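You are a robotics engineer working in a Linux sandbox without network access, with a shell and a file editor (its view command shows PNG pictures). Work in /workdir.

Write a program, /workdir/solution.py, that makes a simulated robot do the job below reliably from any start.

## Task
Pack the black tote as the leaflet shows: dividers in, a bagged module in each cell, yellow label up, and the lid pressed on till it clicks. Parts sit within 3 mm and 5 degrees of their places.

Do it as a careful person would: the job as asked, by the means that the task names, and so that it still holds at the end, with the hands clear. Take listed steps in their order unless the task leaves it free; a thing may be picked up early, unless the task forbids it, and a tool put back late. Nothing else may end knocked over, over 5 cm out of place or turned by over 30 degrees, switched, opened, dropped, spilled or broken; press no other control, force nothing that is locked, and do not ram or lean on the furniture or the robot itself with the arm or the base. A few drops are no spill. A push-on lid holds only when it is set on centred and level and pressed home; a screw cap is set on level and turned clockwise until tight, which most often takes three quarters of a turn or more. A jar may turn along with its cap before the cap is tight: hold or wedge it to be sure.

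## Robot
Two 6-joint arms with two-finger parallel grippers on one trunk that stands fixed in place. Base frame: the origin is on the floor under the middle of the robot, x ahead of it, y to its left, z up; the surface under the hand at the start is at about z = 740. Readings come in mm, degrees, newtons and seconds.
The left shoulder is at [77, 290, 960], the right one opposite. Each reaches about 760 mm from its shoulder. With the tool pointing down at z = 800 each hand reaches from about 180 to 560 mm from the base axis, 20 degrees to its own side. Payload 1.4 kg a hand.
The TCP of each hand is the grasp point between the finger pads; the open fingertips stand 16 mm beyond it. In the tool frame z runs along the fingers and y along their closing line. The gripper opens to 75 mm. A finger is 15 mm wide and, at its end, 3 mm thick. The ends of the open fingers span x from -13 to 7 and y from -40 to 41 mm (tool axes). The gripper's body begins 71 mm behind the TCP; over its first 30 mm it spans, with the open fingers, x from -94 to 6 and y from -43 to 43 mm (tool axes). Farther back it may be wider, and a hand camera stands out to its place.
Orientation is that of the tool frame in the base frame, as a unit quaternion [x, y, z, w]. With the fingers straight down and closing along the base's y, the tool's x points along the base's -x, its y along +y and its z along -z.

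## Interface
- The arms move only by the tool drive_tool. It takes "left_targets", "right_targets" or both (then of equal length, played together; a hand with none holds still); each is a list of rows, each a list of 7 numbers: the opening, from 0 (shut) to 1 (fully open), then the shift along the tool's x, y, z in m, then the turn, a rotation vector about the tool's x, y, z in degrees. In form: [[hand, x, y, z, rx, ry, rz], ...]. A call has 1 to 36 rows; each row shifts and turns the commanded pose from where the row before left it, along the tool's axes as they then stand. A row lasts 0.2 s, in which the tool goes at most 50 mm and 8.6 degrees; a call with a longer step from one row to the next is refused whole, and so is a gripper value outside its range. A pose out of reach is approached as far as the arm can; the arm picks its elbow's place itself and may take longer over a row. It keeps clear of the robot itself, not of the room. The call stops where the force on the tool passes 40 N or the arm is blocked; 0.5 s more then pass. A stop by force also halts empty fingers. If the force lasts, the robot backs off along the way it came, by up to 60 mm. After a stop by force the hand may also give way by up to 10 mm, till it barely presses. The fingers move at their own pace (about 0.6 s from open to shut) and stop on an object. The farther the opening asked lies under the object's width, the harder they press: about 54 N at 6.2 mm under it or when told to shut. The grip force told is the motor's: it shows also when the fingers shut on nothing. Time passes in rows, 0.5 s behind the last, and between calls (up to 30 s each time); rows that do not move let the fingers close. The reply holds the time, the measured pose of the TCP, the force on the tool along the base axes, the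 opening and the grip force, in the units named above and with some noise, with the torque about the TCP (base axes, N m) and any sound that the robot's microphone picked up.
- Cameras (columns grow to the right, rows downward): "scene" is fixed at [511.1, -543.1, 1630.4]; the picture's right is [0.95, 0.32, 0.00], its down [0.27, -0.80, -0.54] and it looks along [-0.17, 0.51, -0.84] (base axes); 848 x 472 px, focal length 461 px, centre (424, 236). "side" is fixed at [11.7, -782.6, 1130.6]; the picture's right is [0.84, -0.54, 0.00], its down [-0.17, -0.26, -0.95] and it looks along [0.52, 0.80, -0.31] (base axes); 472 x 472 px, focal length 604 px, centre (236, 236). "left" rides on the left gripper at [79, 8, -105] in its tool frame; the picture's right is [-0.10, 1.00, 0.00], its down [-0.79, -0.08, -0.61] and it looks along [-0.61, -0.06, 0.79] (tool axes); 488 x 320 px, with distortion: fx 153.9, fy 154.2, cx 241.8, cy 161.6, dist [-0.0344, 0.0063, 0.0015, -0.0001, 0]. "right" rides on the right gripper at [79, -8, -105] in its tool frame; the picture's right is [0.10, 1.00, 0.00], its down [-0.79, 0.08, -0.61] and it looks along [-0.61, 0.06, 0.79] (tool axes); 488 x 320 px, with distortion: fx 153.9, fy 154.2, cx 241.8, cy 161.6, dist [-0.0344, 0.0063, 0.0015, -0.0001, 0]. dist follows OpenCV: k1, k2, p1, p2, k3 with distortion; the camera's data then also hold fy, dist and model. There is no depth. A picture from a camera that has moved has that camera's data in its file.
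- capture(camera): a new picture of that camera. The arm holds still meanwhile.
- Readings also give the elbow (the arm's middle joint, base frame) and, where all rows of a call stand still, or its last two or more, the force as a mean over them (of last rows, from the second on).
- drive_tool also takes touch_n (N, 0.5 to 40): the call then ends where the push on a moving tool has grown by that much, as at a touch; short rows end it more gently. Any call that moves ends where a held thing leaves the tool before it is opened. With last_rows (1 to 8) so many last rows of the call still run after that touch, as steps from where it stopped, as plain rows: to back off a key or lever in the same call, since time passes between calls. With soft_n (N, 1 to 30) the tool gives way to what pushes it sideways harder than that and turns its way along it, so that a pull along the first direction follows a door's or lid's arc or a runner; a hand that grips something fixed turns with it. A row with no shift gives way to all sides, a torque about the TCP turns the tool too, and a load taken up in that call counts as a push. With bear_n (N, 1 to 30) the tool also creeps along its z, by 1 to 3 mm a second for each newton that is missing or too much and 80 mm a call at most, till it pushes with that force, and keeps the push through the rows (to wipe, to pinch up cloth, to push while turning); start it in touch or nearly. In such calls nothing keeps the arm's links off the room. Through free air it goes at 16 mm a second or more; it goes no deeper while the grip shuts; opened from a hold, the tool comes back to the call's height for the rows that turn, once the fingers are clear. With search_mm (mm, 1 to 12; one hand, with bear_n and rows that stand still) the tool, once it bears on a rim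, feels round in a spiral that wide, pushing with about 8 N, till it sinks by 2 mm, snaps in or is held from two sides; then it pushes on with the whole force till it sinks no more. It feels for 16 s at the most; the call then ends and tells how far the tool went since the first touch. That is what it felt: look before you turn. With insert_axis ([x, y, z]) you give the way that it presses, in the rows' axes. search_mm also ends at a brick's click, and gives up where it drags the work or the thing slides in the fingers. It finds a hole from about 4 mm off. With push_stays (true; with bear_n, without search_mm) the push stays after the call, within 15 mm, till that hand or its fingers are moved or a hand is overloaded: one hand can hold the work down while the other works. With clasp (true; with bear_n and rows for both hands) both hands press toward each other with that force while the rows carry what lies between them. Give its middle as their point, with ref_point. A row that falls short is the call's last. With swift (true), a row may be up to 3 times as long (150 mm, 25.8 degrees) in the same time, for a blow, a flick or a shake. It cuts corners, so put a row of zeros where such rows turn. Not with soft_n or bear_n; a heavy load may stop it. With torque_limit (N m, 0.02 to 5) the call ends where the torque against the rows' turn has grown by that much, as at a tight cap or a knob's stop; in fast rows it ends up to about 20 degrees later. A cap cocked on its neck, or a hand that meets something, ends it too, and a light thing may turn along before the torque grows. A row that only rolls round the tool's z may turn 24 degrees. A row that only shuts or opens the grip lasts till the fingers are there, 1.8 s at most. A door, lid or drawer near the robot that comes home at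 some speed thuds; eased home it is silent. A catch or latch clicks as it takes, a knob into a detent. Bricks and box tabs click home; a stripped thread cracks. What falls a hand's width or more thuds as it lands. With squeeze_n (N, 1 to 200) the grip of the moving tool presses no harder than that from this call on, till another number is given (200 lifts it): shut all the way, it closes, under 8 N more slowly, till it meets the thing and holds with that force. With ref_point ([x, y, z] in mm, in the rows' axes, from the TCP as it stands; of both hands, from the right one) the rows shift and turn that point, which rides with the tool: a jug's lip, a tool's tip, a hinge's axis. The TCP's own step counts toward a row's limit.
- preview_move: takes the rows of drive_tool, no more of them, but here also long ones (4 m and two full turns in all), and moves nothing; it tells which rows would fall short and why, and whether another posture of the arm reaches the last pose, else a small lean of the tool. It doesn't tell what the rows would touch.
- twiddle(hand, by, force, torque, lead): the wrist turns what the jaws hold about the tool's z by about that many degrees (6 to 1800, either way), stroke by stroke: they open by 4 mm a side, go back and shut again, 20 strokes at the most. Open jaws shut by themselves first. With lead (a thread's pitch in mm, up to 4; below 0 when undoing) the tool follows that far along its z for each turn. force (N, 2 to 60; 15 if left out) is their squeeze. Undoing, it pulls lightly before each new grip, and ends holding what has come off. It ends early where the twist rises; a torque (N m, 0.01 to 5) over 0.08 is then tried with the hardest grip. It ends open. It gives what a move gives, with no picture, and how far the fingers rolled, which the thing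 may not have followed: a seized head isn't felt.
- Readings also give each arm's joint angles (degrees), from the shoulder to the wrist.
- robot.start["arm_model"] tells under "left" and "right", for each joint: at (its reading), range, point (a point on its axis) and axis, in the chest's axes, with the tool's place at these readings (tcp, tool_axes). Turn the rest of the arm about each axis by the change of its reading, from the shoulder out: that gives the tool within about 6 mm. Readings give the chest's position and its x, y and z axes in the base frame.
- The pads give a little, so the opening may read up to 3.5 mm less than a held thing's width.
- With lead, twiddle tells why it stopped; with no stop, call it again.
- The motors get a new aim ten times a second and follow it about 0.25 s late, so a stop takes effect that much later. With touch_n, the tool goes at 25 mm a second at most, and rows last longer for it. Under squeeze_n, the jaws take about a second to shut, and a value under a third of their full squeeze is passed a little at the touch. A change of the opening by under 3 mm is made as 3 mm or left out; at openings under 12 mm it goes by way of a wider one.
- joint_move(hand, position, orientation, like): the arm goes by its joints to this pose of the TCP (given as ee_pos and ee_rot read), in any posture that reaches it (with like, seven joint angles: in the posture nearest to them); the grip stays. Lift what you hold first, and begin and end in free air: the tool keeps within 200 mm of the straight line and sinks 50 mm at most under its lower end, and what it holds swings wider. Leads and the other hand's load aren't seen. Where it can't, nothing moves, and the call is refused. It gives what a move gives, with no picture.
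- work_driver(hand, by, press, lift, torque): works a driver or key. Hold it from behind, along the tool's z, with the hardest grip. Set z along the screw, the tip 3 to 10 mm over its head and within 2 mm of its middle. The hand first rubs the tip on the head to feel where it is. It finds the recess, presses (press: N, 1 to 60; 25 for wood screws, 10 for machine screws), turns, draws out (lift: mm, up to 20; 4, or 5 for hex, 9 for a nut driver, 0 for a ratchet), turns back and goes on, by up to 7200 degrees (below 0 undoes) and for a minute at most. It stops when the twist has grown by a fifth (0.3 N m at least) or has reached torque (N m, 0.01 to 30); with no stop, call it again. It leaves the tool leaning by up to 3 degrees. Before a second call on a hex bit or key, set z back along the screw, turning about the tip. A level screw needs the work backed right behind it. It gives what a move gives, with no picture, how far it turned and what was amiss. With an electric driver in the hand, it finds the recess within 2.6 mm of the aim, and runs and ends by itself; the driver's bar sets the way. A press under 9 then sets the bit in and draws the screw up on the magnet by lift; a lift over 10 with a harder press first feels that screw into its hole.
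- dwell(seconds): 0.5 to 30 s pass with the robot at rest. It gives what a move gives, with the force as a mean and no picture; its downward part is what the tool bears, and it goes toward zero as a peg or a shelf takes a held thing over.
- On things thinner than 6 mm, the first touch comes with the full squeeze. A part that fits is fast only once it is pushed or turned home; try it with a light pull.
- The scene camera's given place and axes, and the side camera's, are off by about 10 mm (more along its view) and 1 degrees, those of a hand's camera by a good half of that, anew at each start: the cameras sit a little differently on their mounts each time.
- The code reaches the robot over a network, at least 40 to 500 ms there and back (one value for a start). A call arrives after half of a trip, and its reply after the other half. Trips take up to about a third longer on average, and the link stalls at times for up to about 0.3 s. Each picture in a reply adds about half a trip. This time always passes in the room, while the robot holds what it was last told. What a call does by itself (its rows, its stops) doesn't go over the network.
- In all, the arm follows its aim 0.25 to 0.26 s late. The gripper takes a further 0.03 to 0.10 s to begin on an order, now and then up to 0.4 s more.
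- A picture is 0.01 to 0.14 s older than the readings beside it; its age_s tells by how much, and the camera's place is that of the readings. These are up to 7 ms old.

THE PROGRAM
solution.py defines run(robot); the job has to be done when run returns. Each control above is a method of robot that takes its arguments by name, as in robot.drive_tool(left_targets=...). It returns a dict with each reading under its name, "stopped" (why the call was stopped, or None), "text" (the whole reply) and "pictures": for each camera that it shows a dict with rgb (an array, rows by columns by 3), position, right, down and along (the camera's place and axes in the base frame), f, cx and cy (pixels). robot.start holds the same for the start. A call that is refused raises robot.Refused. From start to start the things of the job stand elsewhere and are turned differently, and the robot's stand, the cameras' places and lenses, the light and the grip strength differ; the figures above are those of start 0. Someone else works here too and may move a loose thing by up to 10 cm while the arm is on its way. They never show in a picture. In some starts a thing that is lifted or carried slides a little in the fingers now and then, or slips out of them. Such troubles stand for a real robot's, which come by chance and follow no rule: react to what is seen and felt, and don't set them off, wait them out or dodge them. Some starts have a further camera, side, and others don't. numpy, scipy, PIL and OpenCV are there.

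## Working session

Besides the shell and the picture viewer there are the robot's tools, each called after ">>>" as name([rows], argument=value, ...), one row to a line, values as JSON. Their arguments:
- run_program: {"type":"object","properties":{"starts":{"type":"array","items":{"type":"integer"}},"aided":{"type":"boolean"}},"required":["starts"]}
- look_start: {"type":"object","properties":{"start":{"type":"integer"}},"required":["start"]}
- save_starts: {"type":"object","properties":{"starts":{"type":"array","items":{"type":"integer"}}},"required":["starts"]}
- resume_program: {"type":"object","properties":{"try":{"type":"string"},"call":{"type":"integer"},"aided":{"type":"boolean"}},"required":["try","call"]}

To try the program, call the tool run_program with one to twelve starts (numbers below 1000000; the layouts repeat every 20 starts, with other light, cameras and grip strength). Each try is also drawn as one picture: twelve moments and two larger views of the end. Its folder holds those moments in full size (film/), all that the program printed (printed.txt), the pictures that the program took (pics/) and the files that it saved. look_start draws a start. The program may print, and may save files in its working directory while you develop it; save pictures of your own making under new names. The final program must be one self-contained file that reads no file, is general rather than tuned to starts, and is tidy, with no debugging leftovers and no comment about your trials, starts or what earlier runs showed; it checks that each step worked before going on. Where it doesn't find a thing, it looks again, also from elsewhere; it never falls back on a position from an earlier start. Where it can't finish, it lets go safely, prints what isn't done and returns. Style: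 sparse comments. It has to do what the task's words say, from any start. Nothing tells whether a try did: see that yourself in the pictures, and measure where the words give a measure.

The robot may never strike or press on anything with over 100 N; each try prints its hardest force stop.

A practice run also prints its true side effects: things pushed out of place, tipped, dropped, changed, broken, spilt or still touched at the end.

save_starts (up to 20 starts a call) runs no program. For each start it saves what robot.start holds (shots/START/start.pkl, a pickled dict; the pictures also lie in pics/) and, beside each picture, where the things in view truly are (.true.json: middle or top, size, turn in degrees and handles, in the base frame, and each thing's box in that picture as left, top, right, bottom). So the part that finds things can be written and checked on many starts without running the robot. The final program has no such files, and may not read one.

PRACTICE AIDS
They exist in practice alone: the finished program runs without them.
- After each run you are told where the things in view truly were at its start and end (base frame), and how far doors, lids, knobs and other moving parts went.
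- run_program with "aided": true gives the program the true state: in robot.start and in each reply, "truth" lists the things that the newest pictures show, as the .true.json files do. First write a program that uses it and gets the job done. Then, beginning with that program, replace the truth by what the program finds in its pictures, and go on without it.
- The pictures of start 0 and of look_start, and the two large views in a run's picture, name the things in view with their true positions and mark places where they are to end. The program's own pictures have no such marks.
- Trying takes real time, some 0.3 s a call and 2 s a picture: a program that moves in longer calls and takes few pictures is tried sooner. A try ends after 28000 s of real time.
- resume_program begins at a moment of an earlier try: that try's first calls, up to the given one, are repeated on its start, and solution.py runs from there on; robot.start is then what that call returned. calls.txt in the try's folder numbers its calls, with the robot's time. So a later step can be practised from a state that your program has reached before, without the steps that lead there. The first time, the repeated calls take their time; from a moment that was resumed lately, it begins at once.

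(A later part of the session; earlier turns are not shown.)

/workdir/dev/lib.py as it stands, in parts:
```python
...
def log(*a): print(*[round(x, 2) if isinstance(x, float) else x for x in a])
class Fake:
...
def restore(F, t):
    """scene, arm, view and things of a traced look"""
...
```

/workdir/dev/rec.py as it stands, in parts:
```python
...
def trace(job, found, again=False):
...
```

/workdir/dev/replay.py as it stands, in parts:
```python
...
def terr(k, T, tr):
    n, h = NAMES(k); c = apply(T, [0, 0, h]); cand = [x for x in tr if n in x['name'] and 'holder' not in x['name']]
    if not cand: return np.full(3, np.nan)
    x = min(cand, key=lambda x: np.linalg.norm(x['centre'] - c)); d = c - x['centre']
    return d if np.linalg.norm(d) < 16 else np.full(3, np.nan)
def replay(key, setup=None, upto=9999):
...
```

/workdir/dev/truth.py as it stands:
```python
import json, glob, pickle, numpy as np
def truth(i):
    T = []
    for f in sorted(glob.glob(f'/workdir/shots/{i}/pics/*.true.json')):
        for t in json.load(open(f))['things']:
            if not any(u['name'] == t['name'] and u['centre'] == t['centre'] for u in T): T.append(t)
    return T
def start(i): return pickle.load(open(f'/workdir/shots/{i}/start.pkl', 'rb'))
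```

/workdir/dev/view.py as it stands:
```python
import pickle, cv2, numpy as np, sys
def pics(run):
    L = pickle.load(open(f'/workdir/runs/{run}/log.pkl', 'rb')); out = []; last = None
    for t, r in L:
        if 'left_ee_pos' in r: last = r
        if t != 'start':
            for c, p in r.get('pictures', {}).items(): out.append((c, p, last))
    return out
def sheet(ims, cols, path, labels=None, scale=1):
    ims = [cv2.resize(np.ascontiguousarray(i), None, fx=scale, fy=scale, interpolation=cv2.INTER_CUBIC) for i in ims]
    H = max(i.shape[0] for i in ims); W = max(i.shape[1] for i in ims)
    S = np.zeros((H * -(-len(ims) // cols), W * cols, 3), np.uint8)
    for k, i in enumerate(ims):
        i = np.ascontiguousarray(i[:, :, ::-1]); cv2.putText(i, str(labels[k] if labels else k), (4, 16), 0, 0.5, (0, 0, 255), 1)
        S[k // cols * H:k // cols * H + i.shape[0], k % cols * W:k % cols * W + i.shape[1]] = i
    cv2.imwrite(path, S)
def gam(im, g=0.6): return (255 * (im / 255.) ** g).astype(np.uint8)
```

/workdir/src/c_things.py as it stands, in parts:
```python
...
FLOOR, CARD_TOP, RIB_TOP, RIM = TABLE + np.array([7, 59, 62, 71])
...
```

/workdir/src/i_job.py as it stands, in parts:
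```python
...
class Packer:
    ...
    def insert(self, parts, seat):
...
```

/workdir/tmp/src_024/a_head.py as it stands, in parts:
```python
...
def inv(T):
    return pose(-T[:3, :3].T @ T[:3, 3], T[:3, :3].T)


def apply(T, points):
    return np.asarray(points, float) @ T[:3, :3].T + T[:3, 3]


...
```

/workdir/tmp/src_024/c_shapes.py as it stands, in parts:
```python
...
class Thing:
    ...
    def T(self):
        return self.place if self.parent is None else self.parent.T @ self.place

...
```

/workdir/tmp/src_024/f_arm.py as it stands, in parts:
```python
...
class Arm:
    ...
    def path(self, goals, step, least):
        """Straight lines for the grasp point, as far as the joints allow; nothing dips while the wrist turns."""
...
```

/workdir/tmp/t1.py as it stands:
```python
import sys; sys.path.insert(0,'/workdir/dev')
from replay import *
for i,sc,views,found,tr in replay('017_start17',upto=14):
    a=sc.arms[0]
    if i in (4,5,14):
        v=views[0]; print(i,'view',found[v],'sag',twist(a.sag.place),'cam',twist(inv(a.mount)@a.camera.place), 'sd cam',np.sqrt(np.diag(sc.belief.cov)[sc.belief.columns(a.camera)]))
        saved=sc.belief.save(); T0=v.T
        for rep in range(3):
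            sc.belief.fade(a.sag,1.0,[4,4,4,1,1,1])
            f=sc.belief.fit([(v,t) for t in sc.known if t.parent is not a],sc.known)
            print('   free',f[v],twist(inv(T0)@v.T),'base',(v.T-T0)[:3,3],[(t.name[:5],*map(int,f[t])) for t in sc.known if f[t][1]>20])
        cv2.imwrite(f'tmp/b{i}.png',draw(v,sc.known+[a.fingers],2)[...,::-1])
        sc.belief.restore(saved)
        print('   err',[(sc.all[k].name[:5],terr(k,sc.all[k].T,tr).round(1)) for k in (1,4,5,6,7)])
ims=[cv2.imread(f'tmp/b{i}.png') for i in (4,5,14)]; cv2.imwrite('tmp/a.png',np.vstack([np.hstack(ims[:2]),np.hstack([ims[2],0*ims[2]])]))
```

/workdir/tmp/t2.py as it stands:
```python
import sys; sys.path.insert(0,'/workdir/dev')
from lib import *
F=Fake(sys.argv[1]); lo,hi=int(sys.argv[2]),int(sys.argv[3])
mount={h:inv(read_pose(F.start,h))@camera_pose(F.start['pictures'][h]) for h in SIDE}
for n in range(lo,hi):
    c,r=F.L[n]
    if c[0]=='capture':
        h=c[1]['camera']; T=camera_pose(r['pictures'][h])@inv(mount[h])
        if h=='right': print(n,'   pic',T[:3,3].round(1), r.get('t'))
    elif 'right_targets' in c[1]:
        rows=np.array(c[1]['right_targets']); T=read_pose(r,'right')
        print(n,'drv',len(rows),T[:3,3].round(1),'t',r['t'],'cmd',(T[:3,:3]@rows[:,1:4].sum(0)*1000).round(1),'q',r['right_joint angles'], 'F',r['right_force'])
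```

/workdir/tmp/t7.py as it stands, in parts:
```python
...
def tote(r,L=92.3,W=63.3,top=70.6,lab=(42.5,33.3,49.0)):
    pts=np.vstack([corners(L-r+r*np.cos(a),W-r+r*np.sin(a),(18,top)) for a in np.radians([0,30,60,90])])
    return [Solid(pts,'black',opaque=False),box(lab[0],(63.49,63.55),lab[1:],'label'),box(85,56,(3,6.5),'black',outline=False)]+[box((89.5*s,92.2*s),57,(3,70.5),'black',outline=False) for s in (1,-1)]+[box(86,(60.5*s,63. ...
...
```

View /workdir/tmp/a.png

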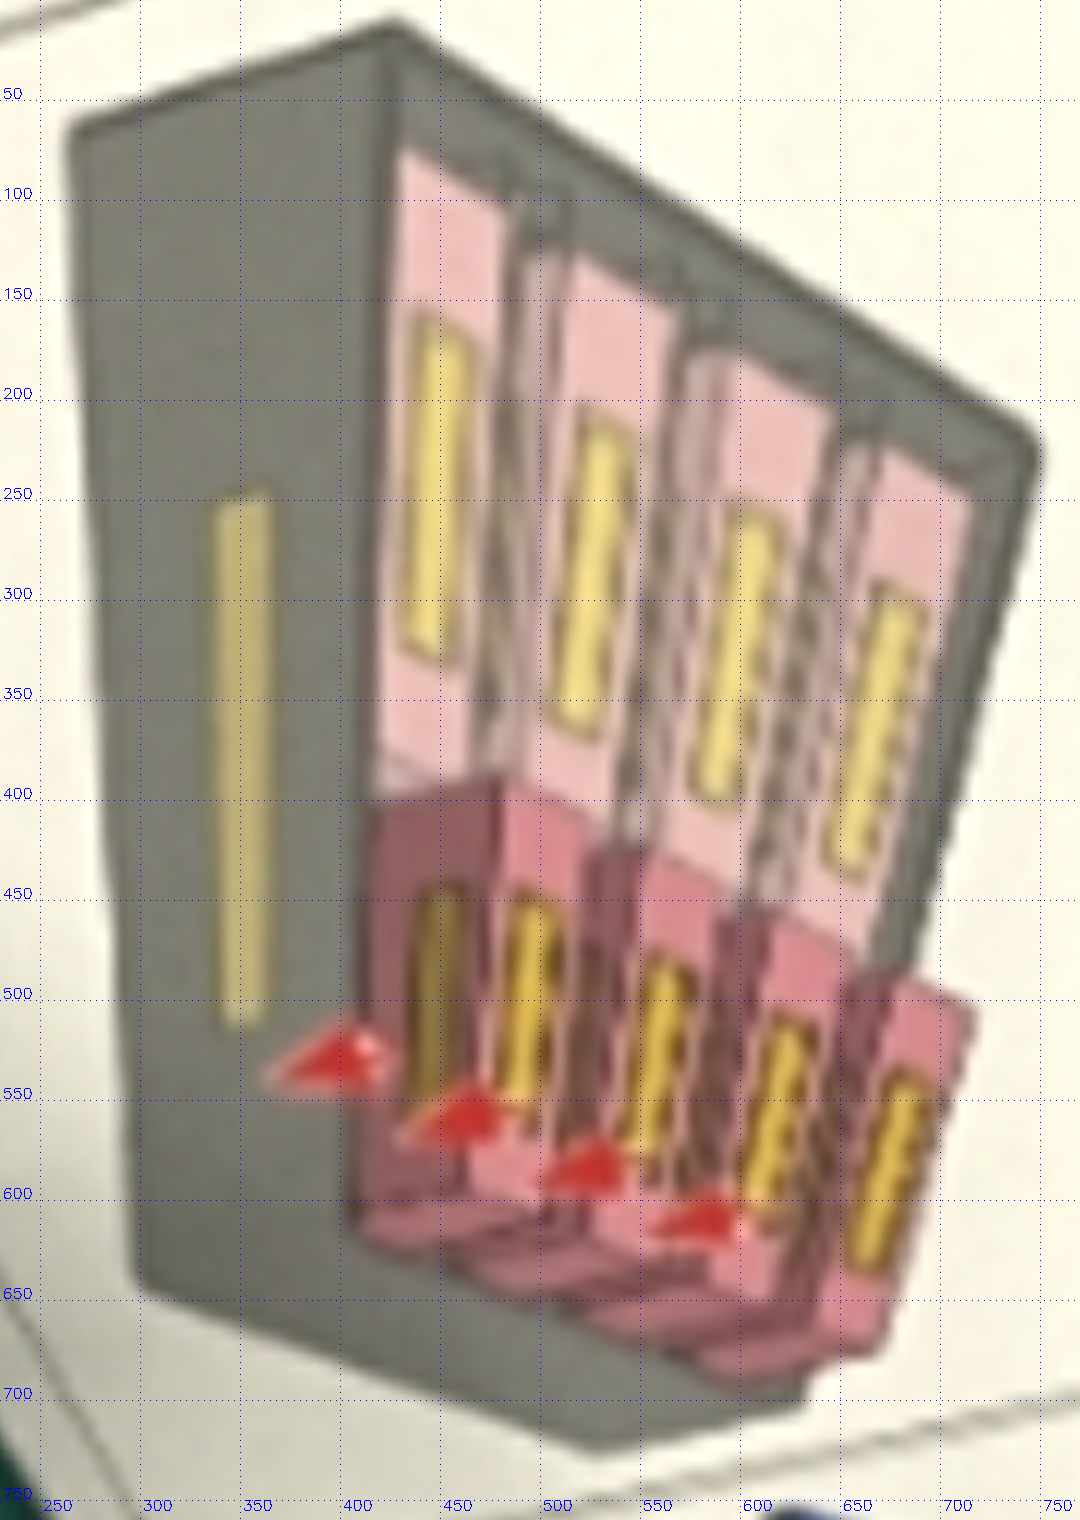

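```bash
cd /workdir && cat > dev/leaflet.py <<'E'
"""Fits a drawn model to the close-ups of the leaflet's panel 5"""
import cv2,numpy as np,sys
from scipy.optimize import least_squares
def boxes(a,h,L=39,W=10.5,ll=22,lw=5.5,sl=42.4,out=46.5):
    B=[((-92.5,-63.5,0),(92.5,-60.5,68),'t'),((-92.5,60.5,0),(92.5,63.5,68),'t'),((-92.5,-63.5,0),(-89.5,63.5,68),'t'),((89.5,-63.5,0),(92.5,63.5,68),'t'),((-92.5,-63.5,0),(92.5,63.5,4),'t'),((-sl,-63.6,30),(sl,-63.5,46),'s')]
    B+=[((-88.5,y-1.5,4),(88.5,y+1.5,56),'c') for y in (-31,0,31)]+[((-1.5,-59.5,4),(1.5,59.5,56),'c')]
    for x,z,n in (a,0,'p'),(-a,h,'r'):
        for y in -out,-15.5,15.5,out:
            B+=[((x-L,y-W,4+z),(x+L,y+W,62+z),n),((x-ll,y-lw,62+z),(x+ll,y+lw,62.1+z),n+'l'),((x-ll,y-W-.1,42.8+z),(x+ll,y-W,55.4+z),n+'k')]
    return B
X=np.array([(92.5,-63.5,0),(92.5,-63.5,68),(92.5,63.5,68),(-92.5,-63.5,0),(-92.5,63.5,0),(-92.5,63.5,68),(44.5,-46.5,62),(44.5,46.5,62),(0,-63.5,38)])
U5=np.array([(263,62),(428,5),(755,220),(297,645),(530,728),(632,703),(447,245),(666,365),(352,385)],float)
def dlt(X,U):
    A=[]
    for x,(u,v) in zip(np.c_[X/100,np.ones(len(X))],U/500): A+=[np.r_[x,0*x,-u*x],np.r_[0*x,x,-v*x]]
    p=np.linalg.svd(np.array(A))[2][-1]; return (p/p[-1])[:11]
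def render(p,shape,K=2):
    P=np.r_[p[:11],1].reshape(3,4); pr=lambda x:(lambda q:500*q[:,:2]/q[:,2:])(np.c_[x/100,np.ones(len(x))]@P.T)
    d=np.linalg.svd(P)[2][-1]; d=d*np.sign(d[2])
    v,u=np.mgrid[0:shape[0],0:shape[1]]; u=(u/K*2+X0).astype(np.float32)/500; v=(v/K*2).astype(np.float32)/500
    # point on the plane z=0.6 and direction toward the viewer
    Hi=np.linalg.inv(np.c_[P[:,0],P[:,1],P[:,3]+.6*P[:,2]]); q=np.stack([u,v,1+0*u],-1)@Hi.T.astype(np.float32)
    o=np.concatenate([q[...,:2]/q[...,2:],0*q[...,2:]+.6],-1); r=(d[:3]-d[3]*o).astype(np.float32); o=o*100
    best=np.full(shape,-1e9,np.float32); ids=np.zeros(shape,int); cls=np.zeros(shape,int); names={}
    for k,(lo,hi,n) in enumerate(boxes(*p[11:])):
        c=pr(np.array([[x,y,z] for x in (lo[0],hi[0]) for y in (lo[1],hi[1]) for z in (lo[2],hi[2])],float)); c=(c-[X0,0])*K/2
        s=np.s_[max(0,int(c[:,1].min())):max(0,int(c[:,1].max())+2),max(0,int(c[:,0].min())):max(0,int(c[:,0].max())+2)]
        t0,t1=(np.float32(lo)-o[s])/r[s],(np.float32(hi)-o[s])/r[s]; far=np.maximum(t0,t1); ax=far.argmin(-1); far=far.min(-1)
        hit=(np.minimum(t0,t1).max(-1)<far)&(far>best[s]); best[s][hit]=far[hit]
        base=names.setdefault(n,1+3*len(names)); thin=len(n)>1 or n=='s'
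        cls[s][hit]=base+(0 if thin else ax[hit]); ids[s][hit]=(1 if n=='t' else k+1)*3+(0 if thin else ax[hit])
    e=np.zeros(shape,bool); e[1:]|=ids[1:]!=ids[:-1]; e[:,1:]|=ids[:,1:]!=ids[:,:-1]; e=e.astype(np.float32); e=cv2.blur(e,(2,2),anchor=(0,0))
    M=[(cls==c).astype(np.float32) for c in range(1+3*len(names))]+[e*(cls<=3),e*(cls>3)]
    return np.stack([cv2.GaussianBlur(m,(0,0),2.3*K)[::3,::3] for m in M],-1)
if __name__=='__main__':
  ref=cv2.imread('tmp/u5.png'); outs=[]
  for k in map(int,sys.argv[1:]):
    im=cv2.imread('tmp/u%d.png'%k); U=U5
    if k!=5:
        U={1:None,2:[(253,44),(400,5),(688,213),(262,597),(481,697),(577,675),(414,220),(611,345),(321,340)],
           3:[(297,12),(466,-45),(779,182),(310,612),(541,705),(645,685),(476,204),(690,335),(374,340)]}[k]; U=np.array(U,float)
    X0=230; im=im[:760,X0:800]; obs=im[::3,::3].astype(np.float32)
    red=cv2.dilate(((im[...,2]>170)&(im[...,1]<75)).astype(np.uint8),np.ones((35,35)))[::3,::3]>0
    p=np.r_[dlt(X,U),44.5,26,39,10.5,22,5.5,42.4,46.5]
    M=render(p,im.shape[:2]); use=~red&(cv2.dilate((M[...,0]<.5).astype(np.uint8),np.ones((9,9)))>0)
    yy,xx=np.mgrid[0:obs.shape[0],0:obs.shape[1]]/250
    def res(p,show=False):
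        M=render(p,im.shape[:2]); A=np.concatenate([M,M[...,:4]*xx[...,None],M[...,:4]*yy[...,None]],-1)
        Au=A[use].astype(float); c=np.linalg.solve(Au.T@Au+1e-3*np.eye(A.shape[-1]),Au.T@obs[use])
        if show: return A@c
        return (Au@c-obs[use]).ravel()
    step=np.r_[np.full(11,.003),np.full(8,.35)]
    for it in range(9):
        free=list(range(13)) if it<5 else list(range(19)); free=[i for i in free if i not in (14,)]
        r=res(p); w=1/np.sqrt(1+(r/25)**2); J=np.array([(res(p+step[i]*np.eye(19)[i])-res(p-step[i]*np.eye(19)[i]))/2 for i in free]).T
        p[free]-=np.linalg.lstsq(J*w[:,None],r*w,rcond=None)[0]*step[free]*(1.3 if it<4 else 1)
        if it in (4,8): print(k,it,r.std().round(1),'a,h,L,W,ll,lw,sl,out',p[11:].round(2),flush=True)
    outs.append(np.hstack([obs,res(p,True)]).clip(0,255))
  cv2.imwrite('tmp/a.png',cv2.resize(np.vstack(outs).astype(np.uint8),None,fx=2.5,fy=2.5,interpolation=cv2.INTER_CUBIC))
E
time python3 dev/leaflet.py 5 2
```

```text
5 4 9.7 a,h,L,W,ll,lw,sl,out [44.39 35.37 39.   10.5  22.    5.5  42.4  46.5 ]
5 8 9.6 a,h,L,W,ll,lw,sl,out [44.39 35.4  38.91 10.5  21.56  5.39 42.46 46.35]
2 4 9.1 a,h,L,W,ll,lw,sl,out [44.45 35.4  39.   10.5  22.    5.5  42.4  46.5 ]
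2 8 9.0 a,h,L,W,ll,lw,sl,out [44.43 35.5  38.96 10.5  21.58  5.81 42.88 46.49]
real	3m15.236s
user	4m13.855s
sys	0m1.500s
```

View /workdir/tmp/a.png

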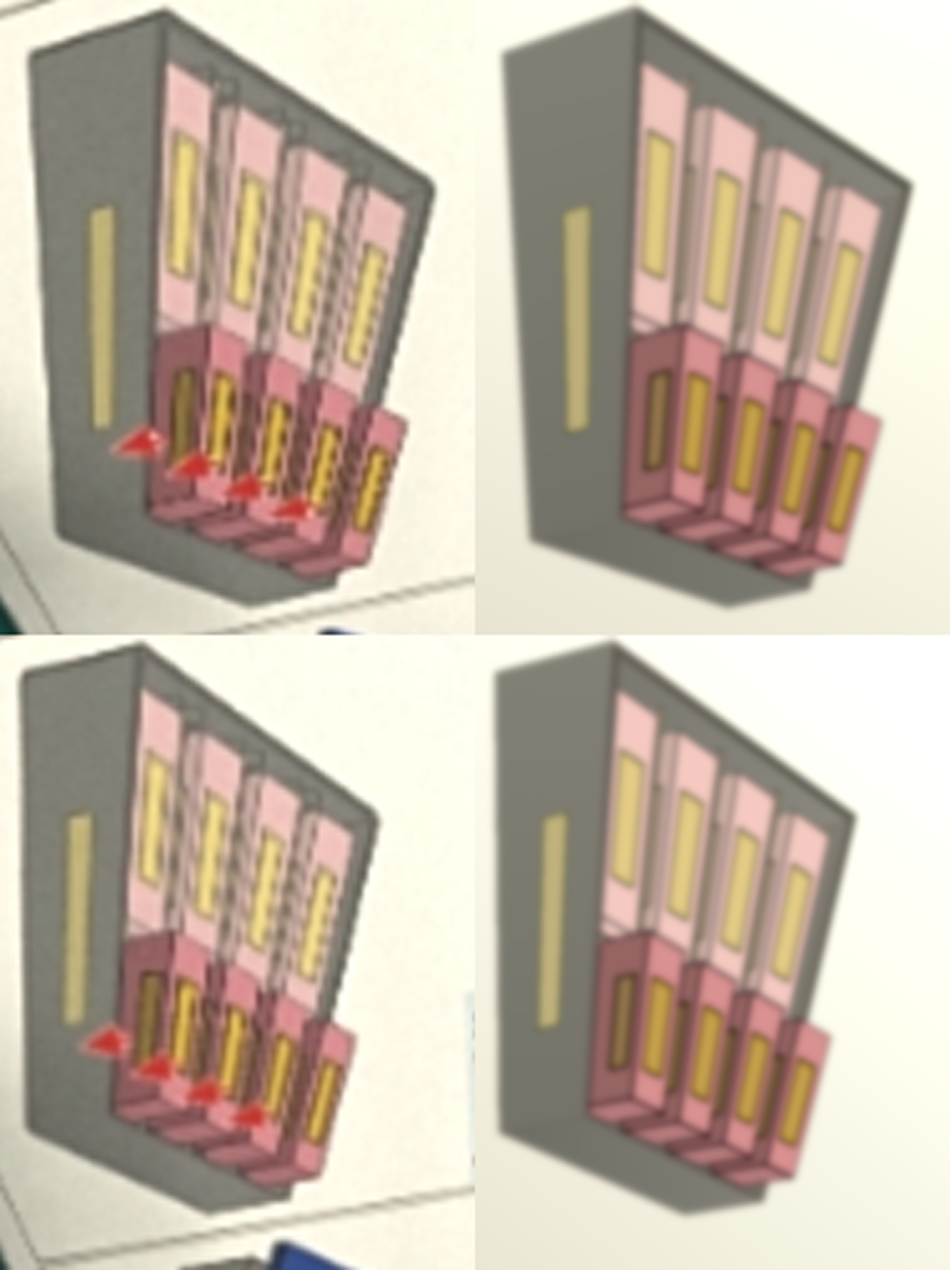

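```bash
cd /workdir && export OMP_NUM_THREADS=1 OPENBLAS_NUM_THREADS=1; sed 's/44.5,26,39/42.5,33,39/; s/range(9)/range(5)/' dev/leaflet.py > tmp/t1.py; sed 's/44.5,26,39/46.5,33,39/; s/range(9)/range(5)/' dev/leaflet.py > tmp/t2.py; (python3 tmp/t1.py 2 3 & python3 tmp/t2.py 5 3; wait)
```

```text
2 4 9.1 a,h,L,W,ll,lw,sl,out [44.45 35.5  39.   10.5  22.    5.5  42.4  46.5 ]
5 4 9.7 a,h,L,W,ll,lw,sl,out [44.4  35.55 39.   10.5  22.    5.5  42.4  46.5 ]
3 4 9.0 a,h,L,W,ll,lw,sl,out [44.44 35.15 39.   10.5  22.    5.5  42.4  46.5 ]
3 4 9.0 a,h,L,W,ll,lw,sl,out [44.46 35.18 39.   10.5  22.    5.5  42.4  46.5 ]
```

```bash
cd /workdir; cat > dev/tilts.py <<'E'
"""tilts.py runs: for each look with a held module: estimated and true tilt, grip depth"""
import sys; sys.path.insert(0,'/workdir/dev')
from lib import *
for key in sys.argv[1:]:
    run=key.split('/')[-1]; F=Fake(run); TR=pickle.load(open(f'/workdir/runs/{run}/trace.pkl','rb')); line=[]; last=None
    for i,t in enumerate(TR):
        held=[x for x in t['things'] if x[2] and x[0]>8]
        if not held or held[0][2]!=t['hand']: continue
        k,T,h,f=held[0]; c=apply(T,[0,0,29])
        m=[x for x in F.L[t['call']][1].get('truth',[]) if 'module' in x['name'] and np.linalg.norm(x['centre']-c)<12]
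        if not m: continue
        sc,arm,v=restore(F,t); arm=[x for x in sc.arms if x.hand==h][0]
        depth=58-apply(inv(T)@arm.T,[(6.7,0,16),(-3.2,0,16)])[:,2].min()
        if k!=last: line.append([]); last=k
        line[-1].append((i,np.degrees(np.arccos(T[2,2])),m[0]['tilt'],depth,T[2,3]-FLOOR,np.degrees(np.arccos(-arm.T[2,2]))))
    for L in line:
        L=np.array(L)
        if np.abs(L[:,1]-L[:,2]).max()>2.2 or L[:,3].min()<9: print(run,'pitch %.0f'%L[-1,5],' '.join('%d[h%.0f d%.0f e%.0f t%d]'%(i,h,d,e,t) for i,e,t,d,h,_ in L))
E
python3 dev/tilts.py runs/024* runs/030* | cut -c1-600
```

```text
024_start6 pitch 17 140[h75 d10 e1 t3] 142[h69 d9 e1 t2] 144[h42 d9 e0 t2] 146[h19 d9 e0 t1] 148[h20 d9 e0 t1] 150[h20 d9 e0 t1]
024_start9 pitch 31 52[h79 d11 e1 t8] 54[h69 d10 e0 t8] 56[h39 d11 e0 t7] 58[h16 d11 e0 t5] 60[h20 d11 e0 t5]
024_start9 pitch 40 66[h67 d13 e1 t2] 68[h73 d13 e2 t4] 70[h38 d13 e1 t3] 72[h81 d13 e1 t3] 74[h67 d13 e2 t4] 76[h42 d13 e0 t2] 78[h80 d13 e1 t3] 80[h64 d13 e2 t3] 82[h38 d13 e0 t2] 84[h79 d13 e1 t2] 86[h68 d13 e2 t3] 88[h38 d13 e1 t2] 90[h79 d13 e1 t2] 92[h69 d13 e2 t3] 94[h38 d14 e0 t1] 96[h83 d13 e2 t2] 98[h68 d13 e2 t2] 100[h42 d14 e1 t2] 102[h81 d14 e1 t2] 104[h67 d14 e2 t2] 106[h40 d14 e1 t2] 108[h80 d14 e1 t2] 110[h65 d14 e1 t2] 112[h41 d14 e1 t1] 114[h81 d14 e1 t2] 116[h70 d14 e2 t2] 118[h41 d14 e0 t1] 120[h80 d14 e1 t1] 122[h67 d14 e1 t2] 124[h40 d14 e0 t1] 126[h84 d14 e2 t2] 128[h68 
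030_start66 pitch 20 156[h82 d8 e1 t9] 158[h68 d8 e1 t8] 160[h85 d8 e0 t7] 162[h66 d8 e0 t6] 164[h37 d7 e0 t6] 166[h17 d7 e0 t6] 168[h18 d7 e0 t5] 170[h18 d7 e0 t5]
030_start68 pitch 28 150[h80 d9 e1 t1] 152[h72 d9 e0 t1] 154[h38 d9 e0 t0] 156[h18 d9 e0 t0] 158[h16 d9 e0 t0] 160[h19 d9 e0 t0]
030_start69 pitch 44 50[h76 d12 e1 t3] 52[h68 d12 e1 t3] 54[h33 d12 e1 t4] 56[h21 d12 e0 t3] 58[h21 d12 e0 t3]
030_start69 pitch 53 114[h82 d13 e1 t0] 116[h67 d13 e0 t1] 118[h41 d13 e0 t1] 120[h10 d13 e0 t1] 122[h11 d15 e3 t0] 124[h11 d15 e0 t3]
030_start77 pitch 42 146[h76 d6 e1 t11] 148[h68 d6 e0 t12] 150[h85 d6 e0 t11] 152[h64 d6 e1 t10] 154[h87 d7 e1 t11] 156[h70 d6 e0 t10] 158[h85 d6 e0 t10] 160[h64 d6 e0 t9] 162[h82 d6 e0 t9] 164[h71 d7 e0 t9] 166[h83 d6 e0 t8] 168[h72 d6 e0 t8] 170[h79 d6 e0 t8] 172[h69 d6 e0 t8] 174[h83 d6 e0 t7] 176[h69 d6 e0 t7] 178[h83 d6 e0 t6] 180[h68 d6 e1 t6] 182[h40 d6 e0 t6] 184[h6 d6 e0 t6]
```

```bash
cd /workdir && cat > dev/tilts.py <<'E'
"""tilts.py runs: for each module that was picked: the hand's lean at the pick, the grip's depth, and the true tilt at the first look over the tote"""
import sys; sys.path.insert(0,'/workdir/dev')
from lib import *
rows=[]
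for key in sys.argv[1:]:
    run=key.split('/')[-1]
    try: F=Fake(run); TR=pickle.load(open(f'/workdir/runs/{run}/trace.pkl','rb'))
    except Exception: continue
    last=None; G={int(l.split()[0][1:]):l for l in open(f'/workdir/runs/{run}/log.txt') if ' gripped ' in l}
    for i,t in enumerate(TR):
        held=[x for x in t['things'] if x[2] and x[0]>8]
        if not held or held[0][2]!=t['hand'] or held[0][0]==last: continue
        k,T,h,f=held[0]; c=apply(T,[0,0,29]); last=k
        m=[x for x in F.L[t['call']][1].get('truth',[]) if 'module' in x['name'] and np.linalg.norm(x['centre']-c)<12]
        g=[j for j in G if i-4<=j<i]
        if not m or not g: continue
        sc,arm,v=restore(F,t); arm=[x for x in sc.arms if x.hand==h][0]
        depth=58-apply(inv(T)@arm.T,[(6.7,0,16),(-3.2,0,16)])[:,2].min()
        tw=np.array(G[g[-1]].split('[')[-1].strip(']\n').split(),float); about=(inv(T)@arm.T)[:3,:3]@tw[3:]
        rows.append((abs(about[0]),'%s:%d %s pitch %.0f depth %.1f off y %.1f yaw %.1f est %.1f true %d gap %s'%(run,i,h[0],np.degrees(np.arccos(-arm.T[2,2])),depth,tw[1],about[2],np.degrees(np.arccos(T[2,2])),m[0]['tilt'],G[g[-1]].split()[2]),m[0]['tilt']-np.degrees(np.arccos(T[2,2]))))
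for a,t,d in sorted(rows):
    if a>1.2 or abs(d)>1.5: print('lean %.1f'%a,t)
print(len(rows))
E
python3 dev/tilts.py runs/02* runs/030* | cut -c1-200
```

```text
lean 0.1 021_start12:69 r pitch 48 depth 29.0 off y 0.9 yaw 0.1 est 50.0 true 47 gap 57.60
lean 0.4 020_start17:94 r pitch 10 depth 11.1 off y -1.0 yaw 0.3 est 0.3 true 2 gap 20.10
lean 0.6 024_start48:88 r pitch 44 depth 12.4 off y -1.9 yaw 0.1 est 2.7 true 1 gap 20.40
lean 0.6 020_start17:106 r pitch 58 depth 16.7 off y 2.6 yaw 0.1 est 8.1 true 6 gap 20.50
lean 1.2 030_start68:138 r pitch 28 depth 12.4 off y 0.4 yaw -0.1 est 0.5 true 0 gap 20.10
lean 1.6 030_start66:50 l pitch 66 depth 17.8 off y 1.9 yaw 0.1 est 1.9 true 3 gap 20.20
lean 1.8 024_start6:48 l pitch 66 depth 13.9 off y 2.1 yaw 0.3 est 0.7 true 1 gap 20.20
lean 2.0 024_start48:160 r pitch 11 depth 12.4 off y 0.1 yaw 0.2 est 1.2 true 1 gap 20.40
lean 3.0 024_start6:128 r pitch 21 depth 12.2 off y 0.1 yaw -0.0 est 0.4 true 1 gap 20.40
lean 3.4 029_start62:13 r pitch 63 depth 29.0 off y -1.0 yaw -0.0 est 82.0 true 85 gap 57.80
lean 3.6 030_start66:114 r pitch 50 depth 17.7 off y -1.7 yaw -0.0 est 1.5 true 0 gap 20.20
lean 5.2 024_start6:140 r pitch 19 depth 9.7 off y 1.7 yaw 0.0 est 0.6 true 3 gap 20.60
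lean 5.8 024_start37:216 r pitch 57 depth 13.5 off y 1.7 yaw 0.0 est 0.4 true 2 gap 20.60
lean 5.9 030_start77:190 r pitch 57 depth 13.5 off y 1.7 yaw 0.3 est 0.6 true 2 gap 20.50
lean 6.0 020_start17:156 r pitch 57 depth 12.8 off y 1.6 yaw -0.0 est 0.4 true 5 gap 21.10
lean 6.5 030_start66:156 r pitch 19 depth 7.9 off y -1.9 yaw 0.1 est 0.8 true 9 gap 20.70
lean 7.7 024_start37:200 r pitch 42 depth 14.5 off y 3.4 yaw 0.1 est 1.0 true 1 gap 20.60
lean 7.7 020_start17:144 r pitch 42 depth 14.3 off y 2.8 yaw -0.0 est 0.9 true 3 gap 21.10
lean 9.0 030_start77:146 r pitch 42 depth 6.4 off y -2.6 yaw -0.1 est 0.9 true 11 gap 20.90
lean 13.4 024_start9:52 l pitch 30 depth 10.5 off y -2.9 yaw 0.0 est 0.6 true 8 gap 21.90
lean 13.9 030_start69:50 l pitch 43 depth 11.8 off y 5.8 yaw -0.2 est 0.6 true 3 gap 21.30
122
```

```bash
cd /workdir && cat dev/lib.py dev/replay.py
```

```text
import sys, pickle, glob
sys.path.insert(0, '/workdir/dev')
import numpy as np
np.set_printoptions(precision=2, suppress=True, linewidth=200)
for _f in sorted(glob.glob('/workdir/src/*.py')):
    exec(compile(open(_f).read(), _f, 'exec'))
from view import pics, sheet, gam
from truth import truth, start
def cam_pose(p): 
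    R = np.array([p['right'], p['down'], p['along']]).T; u, _, v = np.linalg.svd(R)
    return pose(p['position'], u @ v)
def read_pose(r, h): return pose(r[h + '_ee_pos'], Rotation.from_quat(r[h + '_ee_rot']).as_matrix())
def draw(view, things, S=3, allthings=None, crop=None, g=0.6, wire=False):
    im = cv2.resize(gam(view.rgb.clip(0, 255), g), None, fx=S, fy=S, interpolation=cv2.INTER_CUBIC)
    px = lambda uv: tuple(int(round(((x + .5) * S - .5) * 8)) for x in uv)
    cs, _ = cv2.findContours(cv2.resize((view.hidden[False] > 0).astype(np.uint8), None, fx=S, fy=S, interpolation=cv2.INTER_NEAREST), cv2.RETR_LIST, cv2.CHAIN_APPROX_SIMPLE)
    cv2.drawContours(im, cs, -1, (255, 128, 0), 1)
    for t in things:
        if wire:
            for s in t.solids:
                for a, b in s.ends:
                    L = apply(inv(view.T) @ t.T, np.linspace(a, b, 12))
                    L = L[L[:, 2] > 5]
                    uv = view.pixels(L).clip(-2000, 2000)
                    for u, v in zip(uv, uv[1:]): cv2.line(im, px(u), px(v), (255, 0, 255), 1, cv2.LINE_AA, 3)
        else:
            P, N, C = outline(view, t, allthings or things)
            U = view.project(apply(t.T, P)); o, w = find_edges(view, t, U, N, C, 2)
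            for uv, ok in zip(U, (w > 0.3) & (abs(o) < 1.2)): cv2.circle(im, px(uv), 3 * S, (0, 255, 255) if ok else (255, 0, 0), -1, cv2.LINE_AA, 3)
    if crop: im = im[crop[1] * S:crop[3] * S, crop[0] * S:crop[2] * S]
    return im

def log(*a): print(*[round(x, 2) if isinstance(x, float) else x for x in a])
class Fake:
    def __init__(s, run):
        s.L = pickle.load(open(f'/workdir/runs/{run}/log.pkl', 'rb')); s.start = s.L[0][1]; s.old = int(run[:3]) < 18
    def capture(s, camera): return s.now
    def shots(s, sc):
        for t, r in s.L[1:]:
            if 'left_ee_pos' in r:
                for a in sc.arms: a.note(r)
            elif r.get('pictures'):
                s.now = r; yield [a for a in sc.arms if a.hand in r['pictures']][0]

def find_run(key): return key if glob.glob(f'/workdir/runs/{key}') else sorted(glob.glob(f'/workdir/runs/{key}*'))[0].split('/')[-1]
def set_arm(x, s):
    x.camera.place, x.offsets.place, x.sag.place = s[:3]
    x.shoulder.place, x.slack = s[3:] if len(s) > 3 else (x.nominal, np.zeros(6))
    x.solved = None
def restore(F, t):
    """scene, arm, view and things of a traced look"""
    sc = Scene(F); arm = [x for x in sc.arms if x.hand == t['hand']][0]
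    last = [r for n, r in F.L[:t['call']] if 'left_ee_pos' in r][-1]
    for x in sc.arms:
        x.note(last); set_arm(x, t['arms'][x.hand])
    F.now = F.L[t['call']][1]
    if F.old: arm.read = camera_pose(F.now['pictures'][arm.hand]) @ inv(arm.mount)
    for k, T, c, f in t['things']:
        th = sc.all[k]; a = [x for x in sc.arms if x.hand == c]
        if a: sc.put(th, a[0], inv(a[0].T) @ T, np.ones(6)); a[0].held = th
        else: sc.put(th, None, T, th.leeway)
    return sc, arm, arm.picture()
"""Replays the looks of a run through the present src (estimation only)."""
import os; os.environ['OMP_NUM_THREADS'] = os.environ['OPENBLAS_NUM_THREADS'] = '1'
import sys; sys.path.insert(0, '/workdir/dev')
import lib
from lib import *
lib.log = lambda *a: None
NAMES = lambda k: {1: ('black tote', 37), 2: ('lid', 18.5), 4: ('short divider', 26)}.get(k, ('long divider', 26) if 4 < k < 8 else ('bagged module', 29) if k > 8 else None)
def terr(k, T, tr):
    n, h = NAMES(k); c = apply(T, [0, 0, h]); cand = [x for x in tr if n in x['name'] and 'holder' not in x['name']]
    if not cand: return np.full(3, np.nan)
    x = min(cand, key=lambda x: np.linalg.norm(x['centre'] - c)); d = c - x['centre']
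    return d if np.linalg.norm(d) < 16 else np.full(3, np.nan)
def replay(key, setup=None, upto=9999):
    run = find_run(key); F = Fake(run); TR = pickle.load(open(f'/workdir/runs/{run}/trace.pkl', 'rb'))
    by = {t['call']: (i, t) for i, t in enumerate(TR)}
    sc = Scene(F); views = []; seen = {}; fresh = None
    if setup: setup(sc)
    for n, (c, r) in enumerate(F.L):
        if n == 0: continue
        if 'left_ee_pos' in r:
            for a in sc.arms:
                if a.hand + '_targets' in c[1] or c[0] == 'dwell': a.note(r)
            continue
        if c[0] != 'capture' or c[1]['camera'] not in SIDE: continue
        arm = [a for a in sc.arms if a.hand == c[1]['camera']][0]; F.now = r
        if int(run[:3]) < 18: arm.read = camera_pose(r['pictures'][arm.hand]) @ inv(arm.mount)
        if n not in by:
            if not sc.known:
                seen.setdefault(arm.hand, []).append(arm.picture())
                if len(seen[arm.hand]) > 1: arm.find_fingers(seen[arm.hand])
            continue
        i, t = by[n]
        if i > upto: return
        if not views:
            arm.picture()
            for k, T, hand, f in t['things']:
                th = sc.all[k]; a = [x for x in sc.arms if x.hand == hand]
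                if a and th.parent is not a[0]:
                    old = Arm.__new__(Arm); old.__dict__.update(a[0].__dict__); old.offsets, old.sag, old.shoulder, old.camera = Offsets(), Thing(), Thing(), Thing(); set_arm(old, t['arms'][hand])
                    sc.lodge(th, a[0], inv(old.T) @ T, (2, 0.1, 2, 0.3, 2, 0.3)); a[0].held = th
                elif not a and isinstance(th.parent, Arm):
                    th.parent.held = None; tote = [x[1] for x in t['things'] if x[0] == 1][0]
                    p = inv(tote) @ T
                    seat = shift(0 if k < 8 else 43.5 * np.sign(p[0, 3]), 31 * round(p[1, 3] / 31) if k < 8 else 31 * np.floor(p[1, 3] / 31) + 15.5, 7 if k > 2 else 62) @ turn(z=90 * round(yaw_of(p) / 90))
                    sc.lodge(th, sc.tote, seat, th.play); fresh = th
                elif th not in sc.known:
                    if th.parent is None:
                        if th is sc.nest and T[1, 0] < 0: T = T @ turn(z=180)
                        sc.put(th, None, T, [5, 5, 0, 0, 0, 1.5])
                    else: sc.belief.add(th, 0.7 * th.leeway)
        views.append(arm.picture())
        if n + 1 in by and F.L[n + 1][0][1]['camera'] != arm.hand: continue
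        found = sc.read(views)
        if fresh: found = sc.landed(views, fresh); fresh = None
        if i + 1 < len(TR):
            for k, T, hand, f in TR[i + 1]['things']:
                if sc.all[k] in sc.colours and sc.all[k] not in sc.known: sc.search(views[0], sc.all[k])
        yield i, sc, views, found, r.get('truth', []) + F.L[n - len(views) + 1][1].get('truth', [])
        views = []
if __name__ == '__main__':
    for key in sys.argv[1:]:
        R = []
        for i, sc, views, found, tr in replay(key):
            for a in sc.arms:
                if a.held and found[sc.tote][1] > 50:
                    k = sc.all.index(a.held); e, et = terr(k, a.held.T, tr), terr(1, sc.tote.T, tr)
                    R.append([k, *(e - et)]); print(i, a.held.name[:6], 'rel', (e - et).round(1), 'tote', et.round(1), *found[a.held], *found[sc.tote])
        R = np.array(R)
        for nm, m in (('cards', (R[:, 0] > 3) & (R[:, 0] < 8)), ('modules', R[:, 0] > 8)): print(nm, np.nanmean(R[m, 1:], 0), np.nanstd(R[m, 1:], 0))
        for k, th in enumerate(sc.all):
            if k > 3 and th.parent is sc.tote: print(th.name, th.place[:3, 3], terr(k, th.T, tr) - terr(1, sc.tote.T, tr))
```

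```bash
cd /workdir && cat > dev/t_tilt.py <<'E'
"""t_tilt.py sigma runs: replays with that freedom of a module's tilt in the hand"""
import sys; sys.path.insert(0,'/workdir/dev')
from replay import *
import lib
S=float(sys.argv[1])
def setup(sc):
    old=sc.lodge
    def lodge(part,parent,place,leeway,doubt=1.0):
        if isinstance(parent,Arm) and part in sc.modules: leeway=(2,0.1,2,S,2,0.3)
        old(part,parent,place,leeway,doubt)
    sc.lodge=lodge
for key in sys.argv[2:]:
    line={}
    for i,sc,views,found,tr in replay(key,setup):
        for a in sc.arms:
            m=a.held
            if m in sc.modules and found[sc.tote][1]>50:
                t=[x for x in tr if 'module' in x['name'] and np.linalg.norm(x['centre']-m.centre)<12]
                if not t: continue
                e=terr(9,m.T,tr)-terr(1,sc.tote.T,tr); inhand=np.degrees(np.arcsin(m.place[1,2]))
                line.setdefault(id(m),[]).append((i,m.T[2,3]-FLOOR,np.degrees(np.arccos(m.T[2,2])),t[0]['tilt'],e[0],inhand))
    for L in line.values(): print(key,S,' '.join('%d[h%.0f e%.1f t%d dx%+.1f i%+.1f]'%x for x in L[:2]+L[2:][-3:]),flush=True)
E
(python3 dev/t_tilt.py 3 030_start77 030_start69 > tmp/s1.txt & python3 dev/t_tilt.py 3 030_start66 024_start9 > tmp/s2.txt; wait); cat tmp/s1.txt tmp/s2.txt
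```

```text
Still running in the background as job /tmp/bash_jobs.1000/e5aa211e1783 (pid 11485).
```

```bash
cat /tmp/bash_jobs.1000/e5aa211e1783/std*
```

```text
030_start77 3.0 53[h74 e7.8 t8 dx+0.1 i-0.0] 55[h67 e8.1 t8 dx+0.0 i+0.1] 57[h37 e6.5 t7 dx+0.4 i-0.0] 59[h19 e6.1 t6 dx-0.8 i-0.1] 61[h24 e6.0 t6 dx+0.0 i-0.2]
030_start77 3.0 67[h80 e2.1 t2 dx-0.1 i+0.2] 69[h64 e0.8 t0 dx-0.0 i+0.2] 77[h18 e0.6 t1 dx+0.3 i-0.4] 79[h23 e0.4 t1 dx+0.7 i-0.5] 81[h21 e0.6 t1 dx+1.3 i-0.4]
030_start77 3.0 87[h82 e0.9 t1 dx-0.5 i-0.4] 89[h69 e0.3 t1 dx+0.3 i-0.3] 91[h73 e0.2 t1 dx+0.0 i-0.3] 93[h41 e0.2 t0 dx+0.1 i-0.3] 95[h12 e0.2 t0 dx+0.5 i-0.3]
030_start77 3.0 101[h87 e0.3 t0 dx+0.4 i+0.0] 103[h63 e0.3 t0 dx+1.3 i+0.1] 105[h41 e0.4 t0 dx+0.9 i+0.0] 107[h24 e0.2 t0 dx+0.6 i+0.1]
030_start77 3.0 113[h77 e7.0 t7 dx-0.3 i-0.1] 115[h65 e7.5 t7 dx-0.2 i-0.1] 123[h13 e5.3 t5 dx-0.9 i-0.3] 125[h13 e5.4 t5 dx-0.7 i-0.4] 127[h13 e5.6 t5 dx-0.8 i-0.4]
030_start77 3.0 133[h83 e1.6 t1 dx+0.4 i-0.1] 135[h69 e1.3 t1 dx+0.5 i-0.0] 137[h41 e0.4 t0 dx-0.4 i-0.0] 139[h13 e0.4 t0 dx-0.3 i-0.1] 141[h12 e0.4 t0 dx-0.1 i-0.1]
030_start77 3.0 147[h76 e0.8 t11 dx-4.5 i+0.0] 149[h68 e0.1 t12 dx-4.9 i-0.0] 181[h68 e0.4 t6 dx-2.8 i+0.1] 183[h40 e0.1 t6 dx-2.7 i+0.0] 185[h5 e0.3 t6 dx-3.1 i-0.1]
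030_start77 3.0 191[h81 e0.5 t2 dx-1.1 i-0.1] 193[h68 e0.5 t2 dx-0.6 i-0.0] 197[h23 e0.5 t2 dx-0.4 i-0.0] 199[h25 e0.9 t1 dx-0.8 i-0.0] 201[h25 e0.2 t1 dx-0.4 i+0.0]
030_start69 3.0 51[h77 e1.1 t3 dx+1.0 i-0.5] 53[h68 e1.1 t3 dx+0.8 i-0.5] 55[h34 e0.9 t4 dx+0.2 i-0.1] 57[h21 e0.2 t3 dx-0.4 i+0.0] 59[h21 e0.2 t3 dx-0.2 i+0.1]
030_start69 3.0 65[h69 e1.9 t3 dx+0.6 i-0.0] 67[h73 e1.1 t0 dx-0.3 i+0.1] 69[h34 e0.7 t2 dx-0.7 i+0.1] 71[h25 e0.3 t1 dx-0.4 i+0.1]
030_start69 3.0 77[h90 e1.1 t1 dx-0.6 i+0.1] 79[h68 e0.2 t0 dx-0.8 i+0.1] 81[h41 e0.2 t1 dx-0.8 i+0.0] 83[h9 e0.2 t0 dx-0.6 i-0.1]
030_start69 3.0 89[h81 e0.5 t1 dx-0.5 i+0.1] 91[h68 e0.4 t1 dx-0.7 i+0.1] 93[h39 e0.5 t0 dx-0.6 i+0.0] 95[h23 e0.3 t0 dx-0.5 i+0.0]
030_start69 3.0 101[h69 e2.5 t2 dx+0.6 i-0.4] 103[h72 e0.3 t0 dx+0.4 i-0.4] 105[h40 e0.6 t1 dx+1.6 i-0.4] 107[h18 e0.7 t1 dx+1.3 i-0.4] 109[h23 e0.3 t0 dx+1.4 i-0.4]
030_start69 3.0 115[h82 e1.1 t0 dx+1.0 i+0.1] 117[h67 e0.2 t1 dx+1.1 i+0.1] 121[h11 e2.8 t1 dx+0.7 i-0.0] 123[h11 e2.8 t0 dx+1.6 i-0.1] 125[h11 e0.5 t3 dx+1.2 i-0.0]
030_start69 3.0 131[h79 e0.7 t1 dx+0.9 i-0.2] 133[h69 e0.4 t0 dx+0.7 i-0.2] 135[h41 e0.2 t1 dx+1.4 i-0.3] 137[h12 e0.1 t0 dx+1.4 i-0.1]
030_start69 3.0 143[h87 e2.7 t3 dx+0.5 i+0.1] 145[h67 e0.8 t2 dx+1.3 i+0.1] 153[h20 e0.1 t1 dx+0.8 i+0.1] 155[h23 e0.9 t0 dx+1.3 i+0.1] 157[h20 e0.1 t1 dx+1.0 i+0.0]
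030_start66 3.0 51[h84 e2.8 t3 dx-0.7 i+0.2] 53[h66 e1.3 t1 dx-0.7 i+0.1] 57[h25 e0.7 t1 dx+0.0 i+0.0] 59[h30 e0.6 t1 dx-0.4 i+0.0] 61[h29 e0.5 t1 dx-0.4 i-0.0]
030_start66 3.0 67[h84 e0.7 t2 dx-1.2 i-0.2] 69[h69 e0.2 t1 dx-1.2 i-0.0] 71[h38 e0.2 t1 dx-0.8 i+0.1] 73[h8 e0.3 t1 dx-1.0 i+0.1] 75[h8 e0.4 t1 dx-0.4 i+0.1]
030_start66 3.0 81[h85 e1.0 t0 dx-0.4 i+0.2] 83[h66 e0.8 t1 dx-0.7 i+0.2] 87[h41 e0.1 t1 dx-0.8 i+0.1] 89[h10 e0.6 t1 dx-0.8 i-0.0] 91[h12 e0.4 t1 dx-0.3 i-0.1]
030_start66 3.0 97[h83 e1.0 t2 dx-0.5 i+0.2] 99[h66 e0.5 t1 dx-0.7 i+0.3] 101[h41 e0.1 t0 dx-0.4 i+0.2] 103[h24 e0.1 t0 dx-0.5 i+0.3]
030_start66 3.0 115[h87 e1.7 t0 dx+0.4 i+0.4] 117[h69 e0.5 t1 dx+0.9 i+0.3] 119[h33 e2.3 t2 dx+1.2 i-0.1] 121[h26 e0.2 t0 dx+1.3 i-0.2] 123[h20 e0.1 t1 dx+1.0 i-0.1]
030_start66 3.0 129[h83 e0.5 t1 dx+0.6 i-0.3] 131[h67 e0.1 t1 dx+0.3 i-0.4] 135[h41 e0.5 t1 dx-0.3 i-0.5] 137[h19 e0.5 t1 dx-0.2 i-0.3] 139[h16 e0.3 t1 dx+0.2 i-0.3]
030_start66 3.0 145[h84 e0.5 t1 dx+0.7 i-0.1] 147[h68 e0.1 t0 dx+0.2 i-0.2] 149[h40 e0.1 t0 dx+0.7 i-0.2] 151[h11 e0.1 t0 dx+0.3 i-0.1]
030_start66 3.0 157[h82 e1.1 t9 dx-2.4 i+0.8] 159[h68 e1.0 t8 dx-2.3 i+0.9] 167[h17 e0.4 t6 dx-1.5 i+0.8] 169[h18 e0.4 t5 dx-2.3 i+0.7] 171[h18 e0.4 t5 dx-2.0 i+0.6]
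024_start9 3.0 53[h79 e0.9 t8 dx+2.2 i-0.9] 55[h69 e0.9 t8 dx+2.8 i-0.8] 57[h39 e0.5 t7 dx+2.7 i-0.8] 59[h16 e0.9 t5 dx+1.6 i-0.6] 61[h20 e0.6 t5 dx+2.3 i-0.5]
024_start9 3.0 67[h67 e0.8 t2 dx-1.4 i-0.2] 69[h73 e1.6 t4 dx-2.0 i-0.1] 145[h18 e0.5 t1 dx-1.4 i-0.0] 147[h18 e0.7 t1 dx-1.4 i-0.0] 149[h18 e0.6 t1 dx-1.4 i-0.0]
024_start9 3.0 155[h89 e1.1 t2 dx-1.5 i-0.2] 157[h67 e0.7 t1 dx-1.9 i-0.3] 161[h8 e0.4 t1 dx-1.3 i-0.3] 163[h9 e0.4 t1 dx-0.5 i-0.3] 165[h12 e0.4 t1 dx-1.0 i-0.4]
024_start9 3.0 171[h82 e0.2 t0 dx-1.0 i-0.2] 173[h65 e0.4 t1 dx-0.9 i-0.2] 175[h40 e0.1 t0 dx-0.8 i-0.3] 177[h21 e0.2 t0 dx-0.6 i-0.3]
024_start9 3.0 183[h76 e0.7 t1 dx+0.8 i+0.0] 187[h41 e0.6 t0 dx+1.0 i+0.1] 189[h21 e0.3 t1 dx+1.0 i+0.3]
024_start9 3.0 195[h84 e1.3 t1 dx+1.1 i+0.3] 197[h70 e0.8 t0 dx+1.4 i+0.3] 201[h10 e0.3 t1 dx+2.7 i+0.4] 203[h12 e0.5 t0 dx+2.7 i+0.4] 205[h12 e0.3 t0 dx+2.8 i+0.4]
024_start9 3.0 211[h84 e1.0 t2 dx+0.7 i-0.4] 213[h69 e0.3 t1 dx+0.3 i-0.3] 215[h40 e0.2 t1 dx+0.6 i-0.3] 217[h10 e0.2 t1 dx+0.8 i-0.3] 219[h9 e0.1 t1 dx-0.0 i-0.3]
024_start9 3.0 225[h85 e2.8 t4 dx+0.1 i-0.2] 227[h68 e1.4 t3 dx+0.3 i-0.2] 229[h38 e0.2 t2 dx+0.2 i-0.2] 231[h21 e0.1 t2 dx+0.7 i-0.1] 233[h21 e0.1 t1 dx+0.7 i-0.0]
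```

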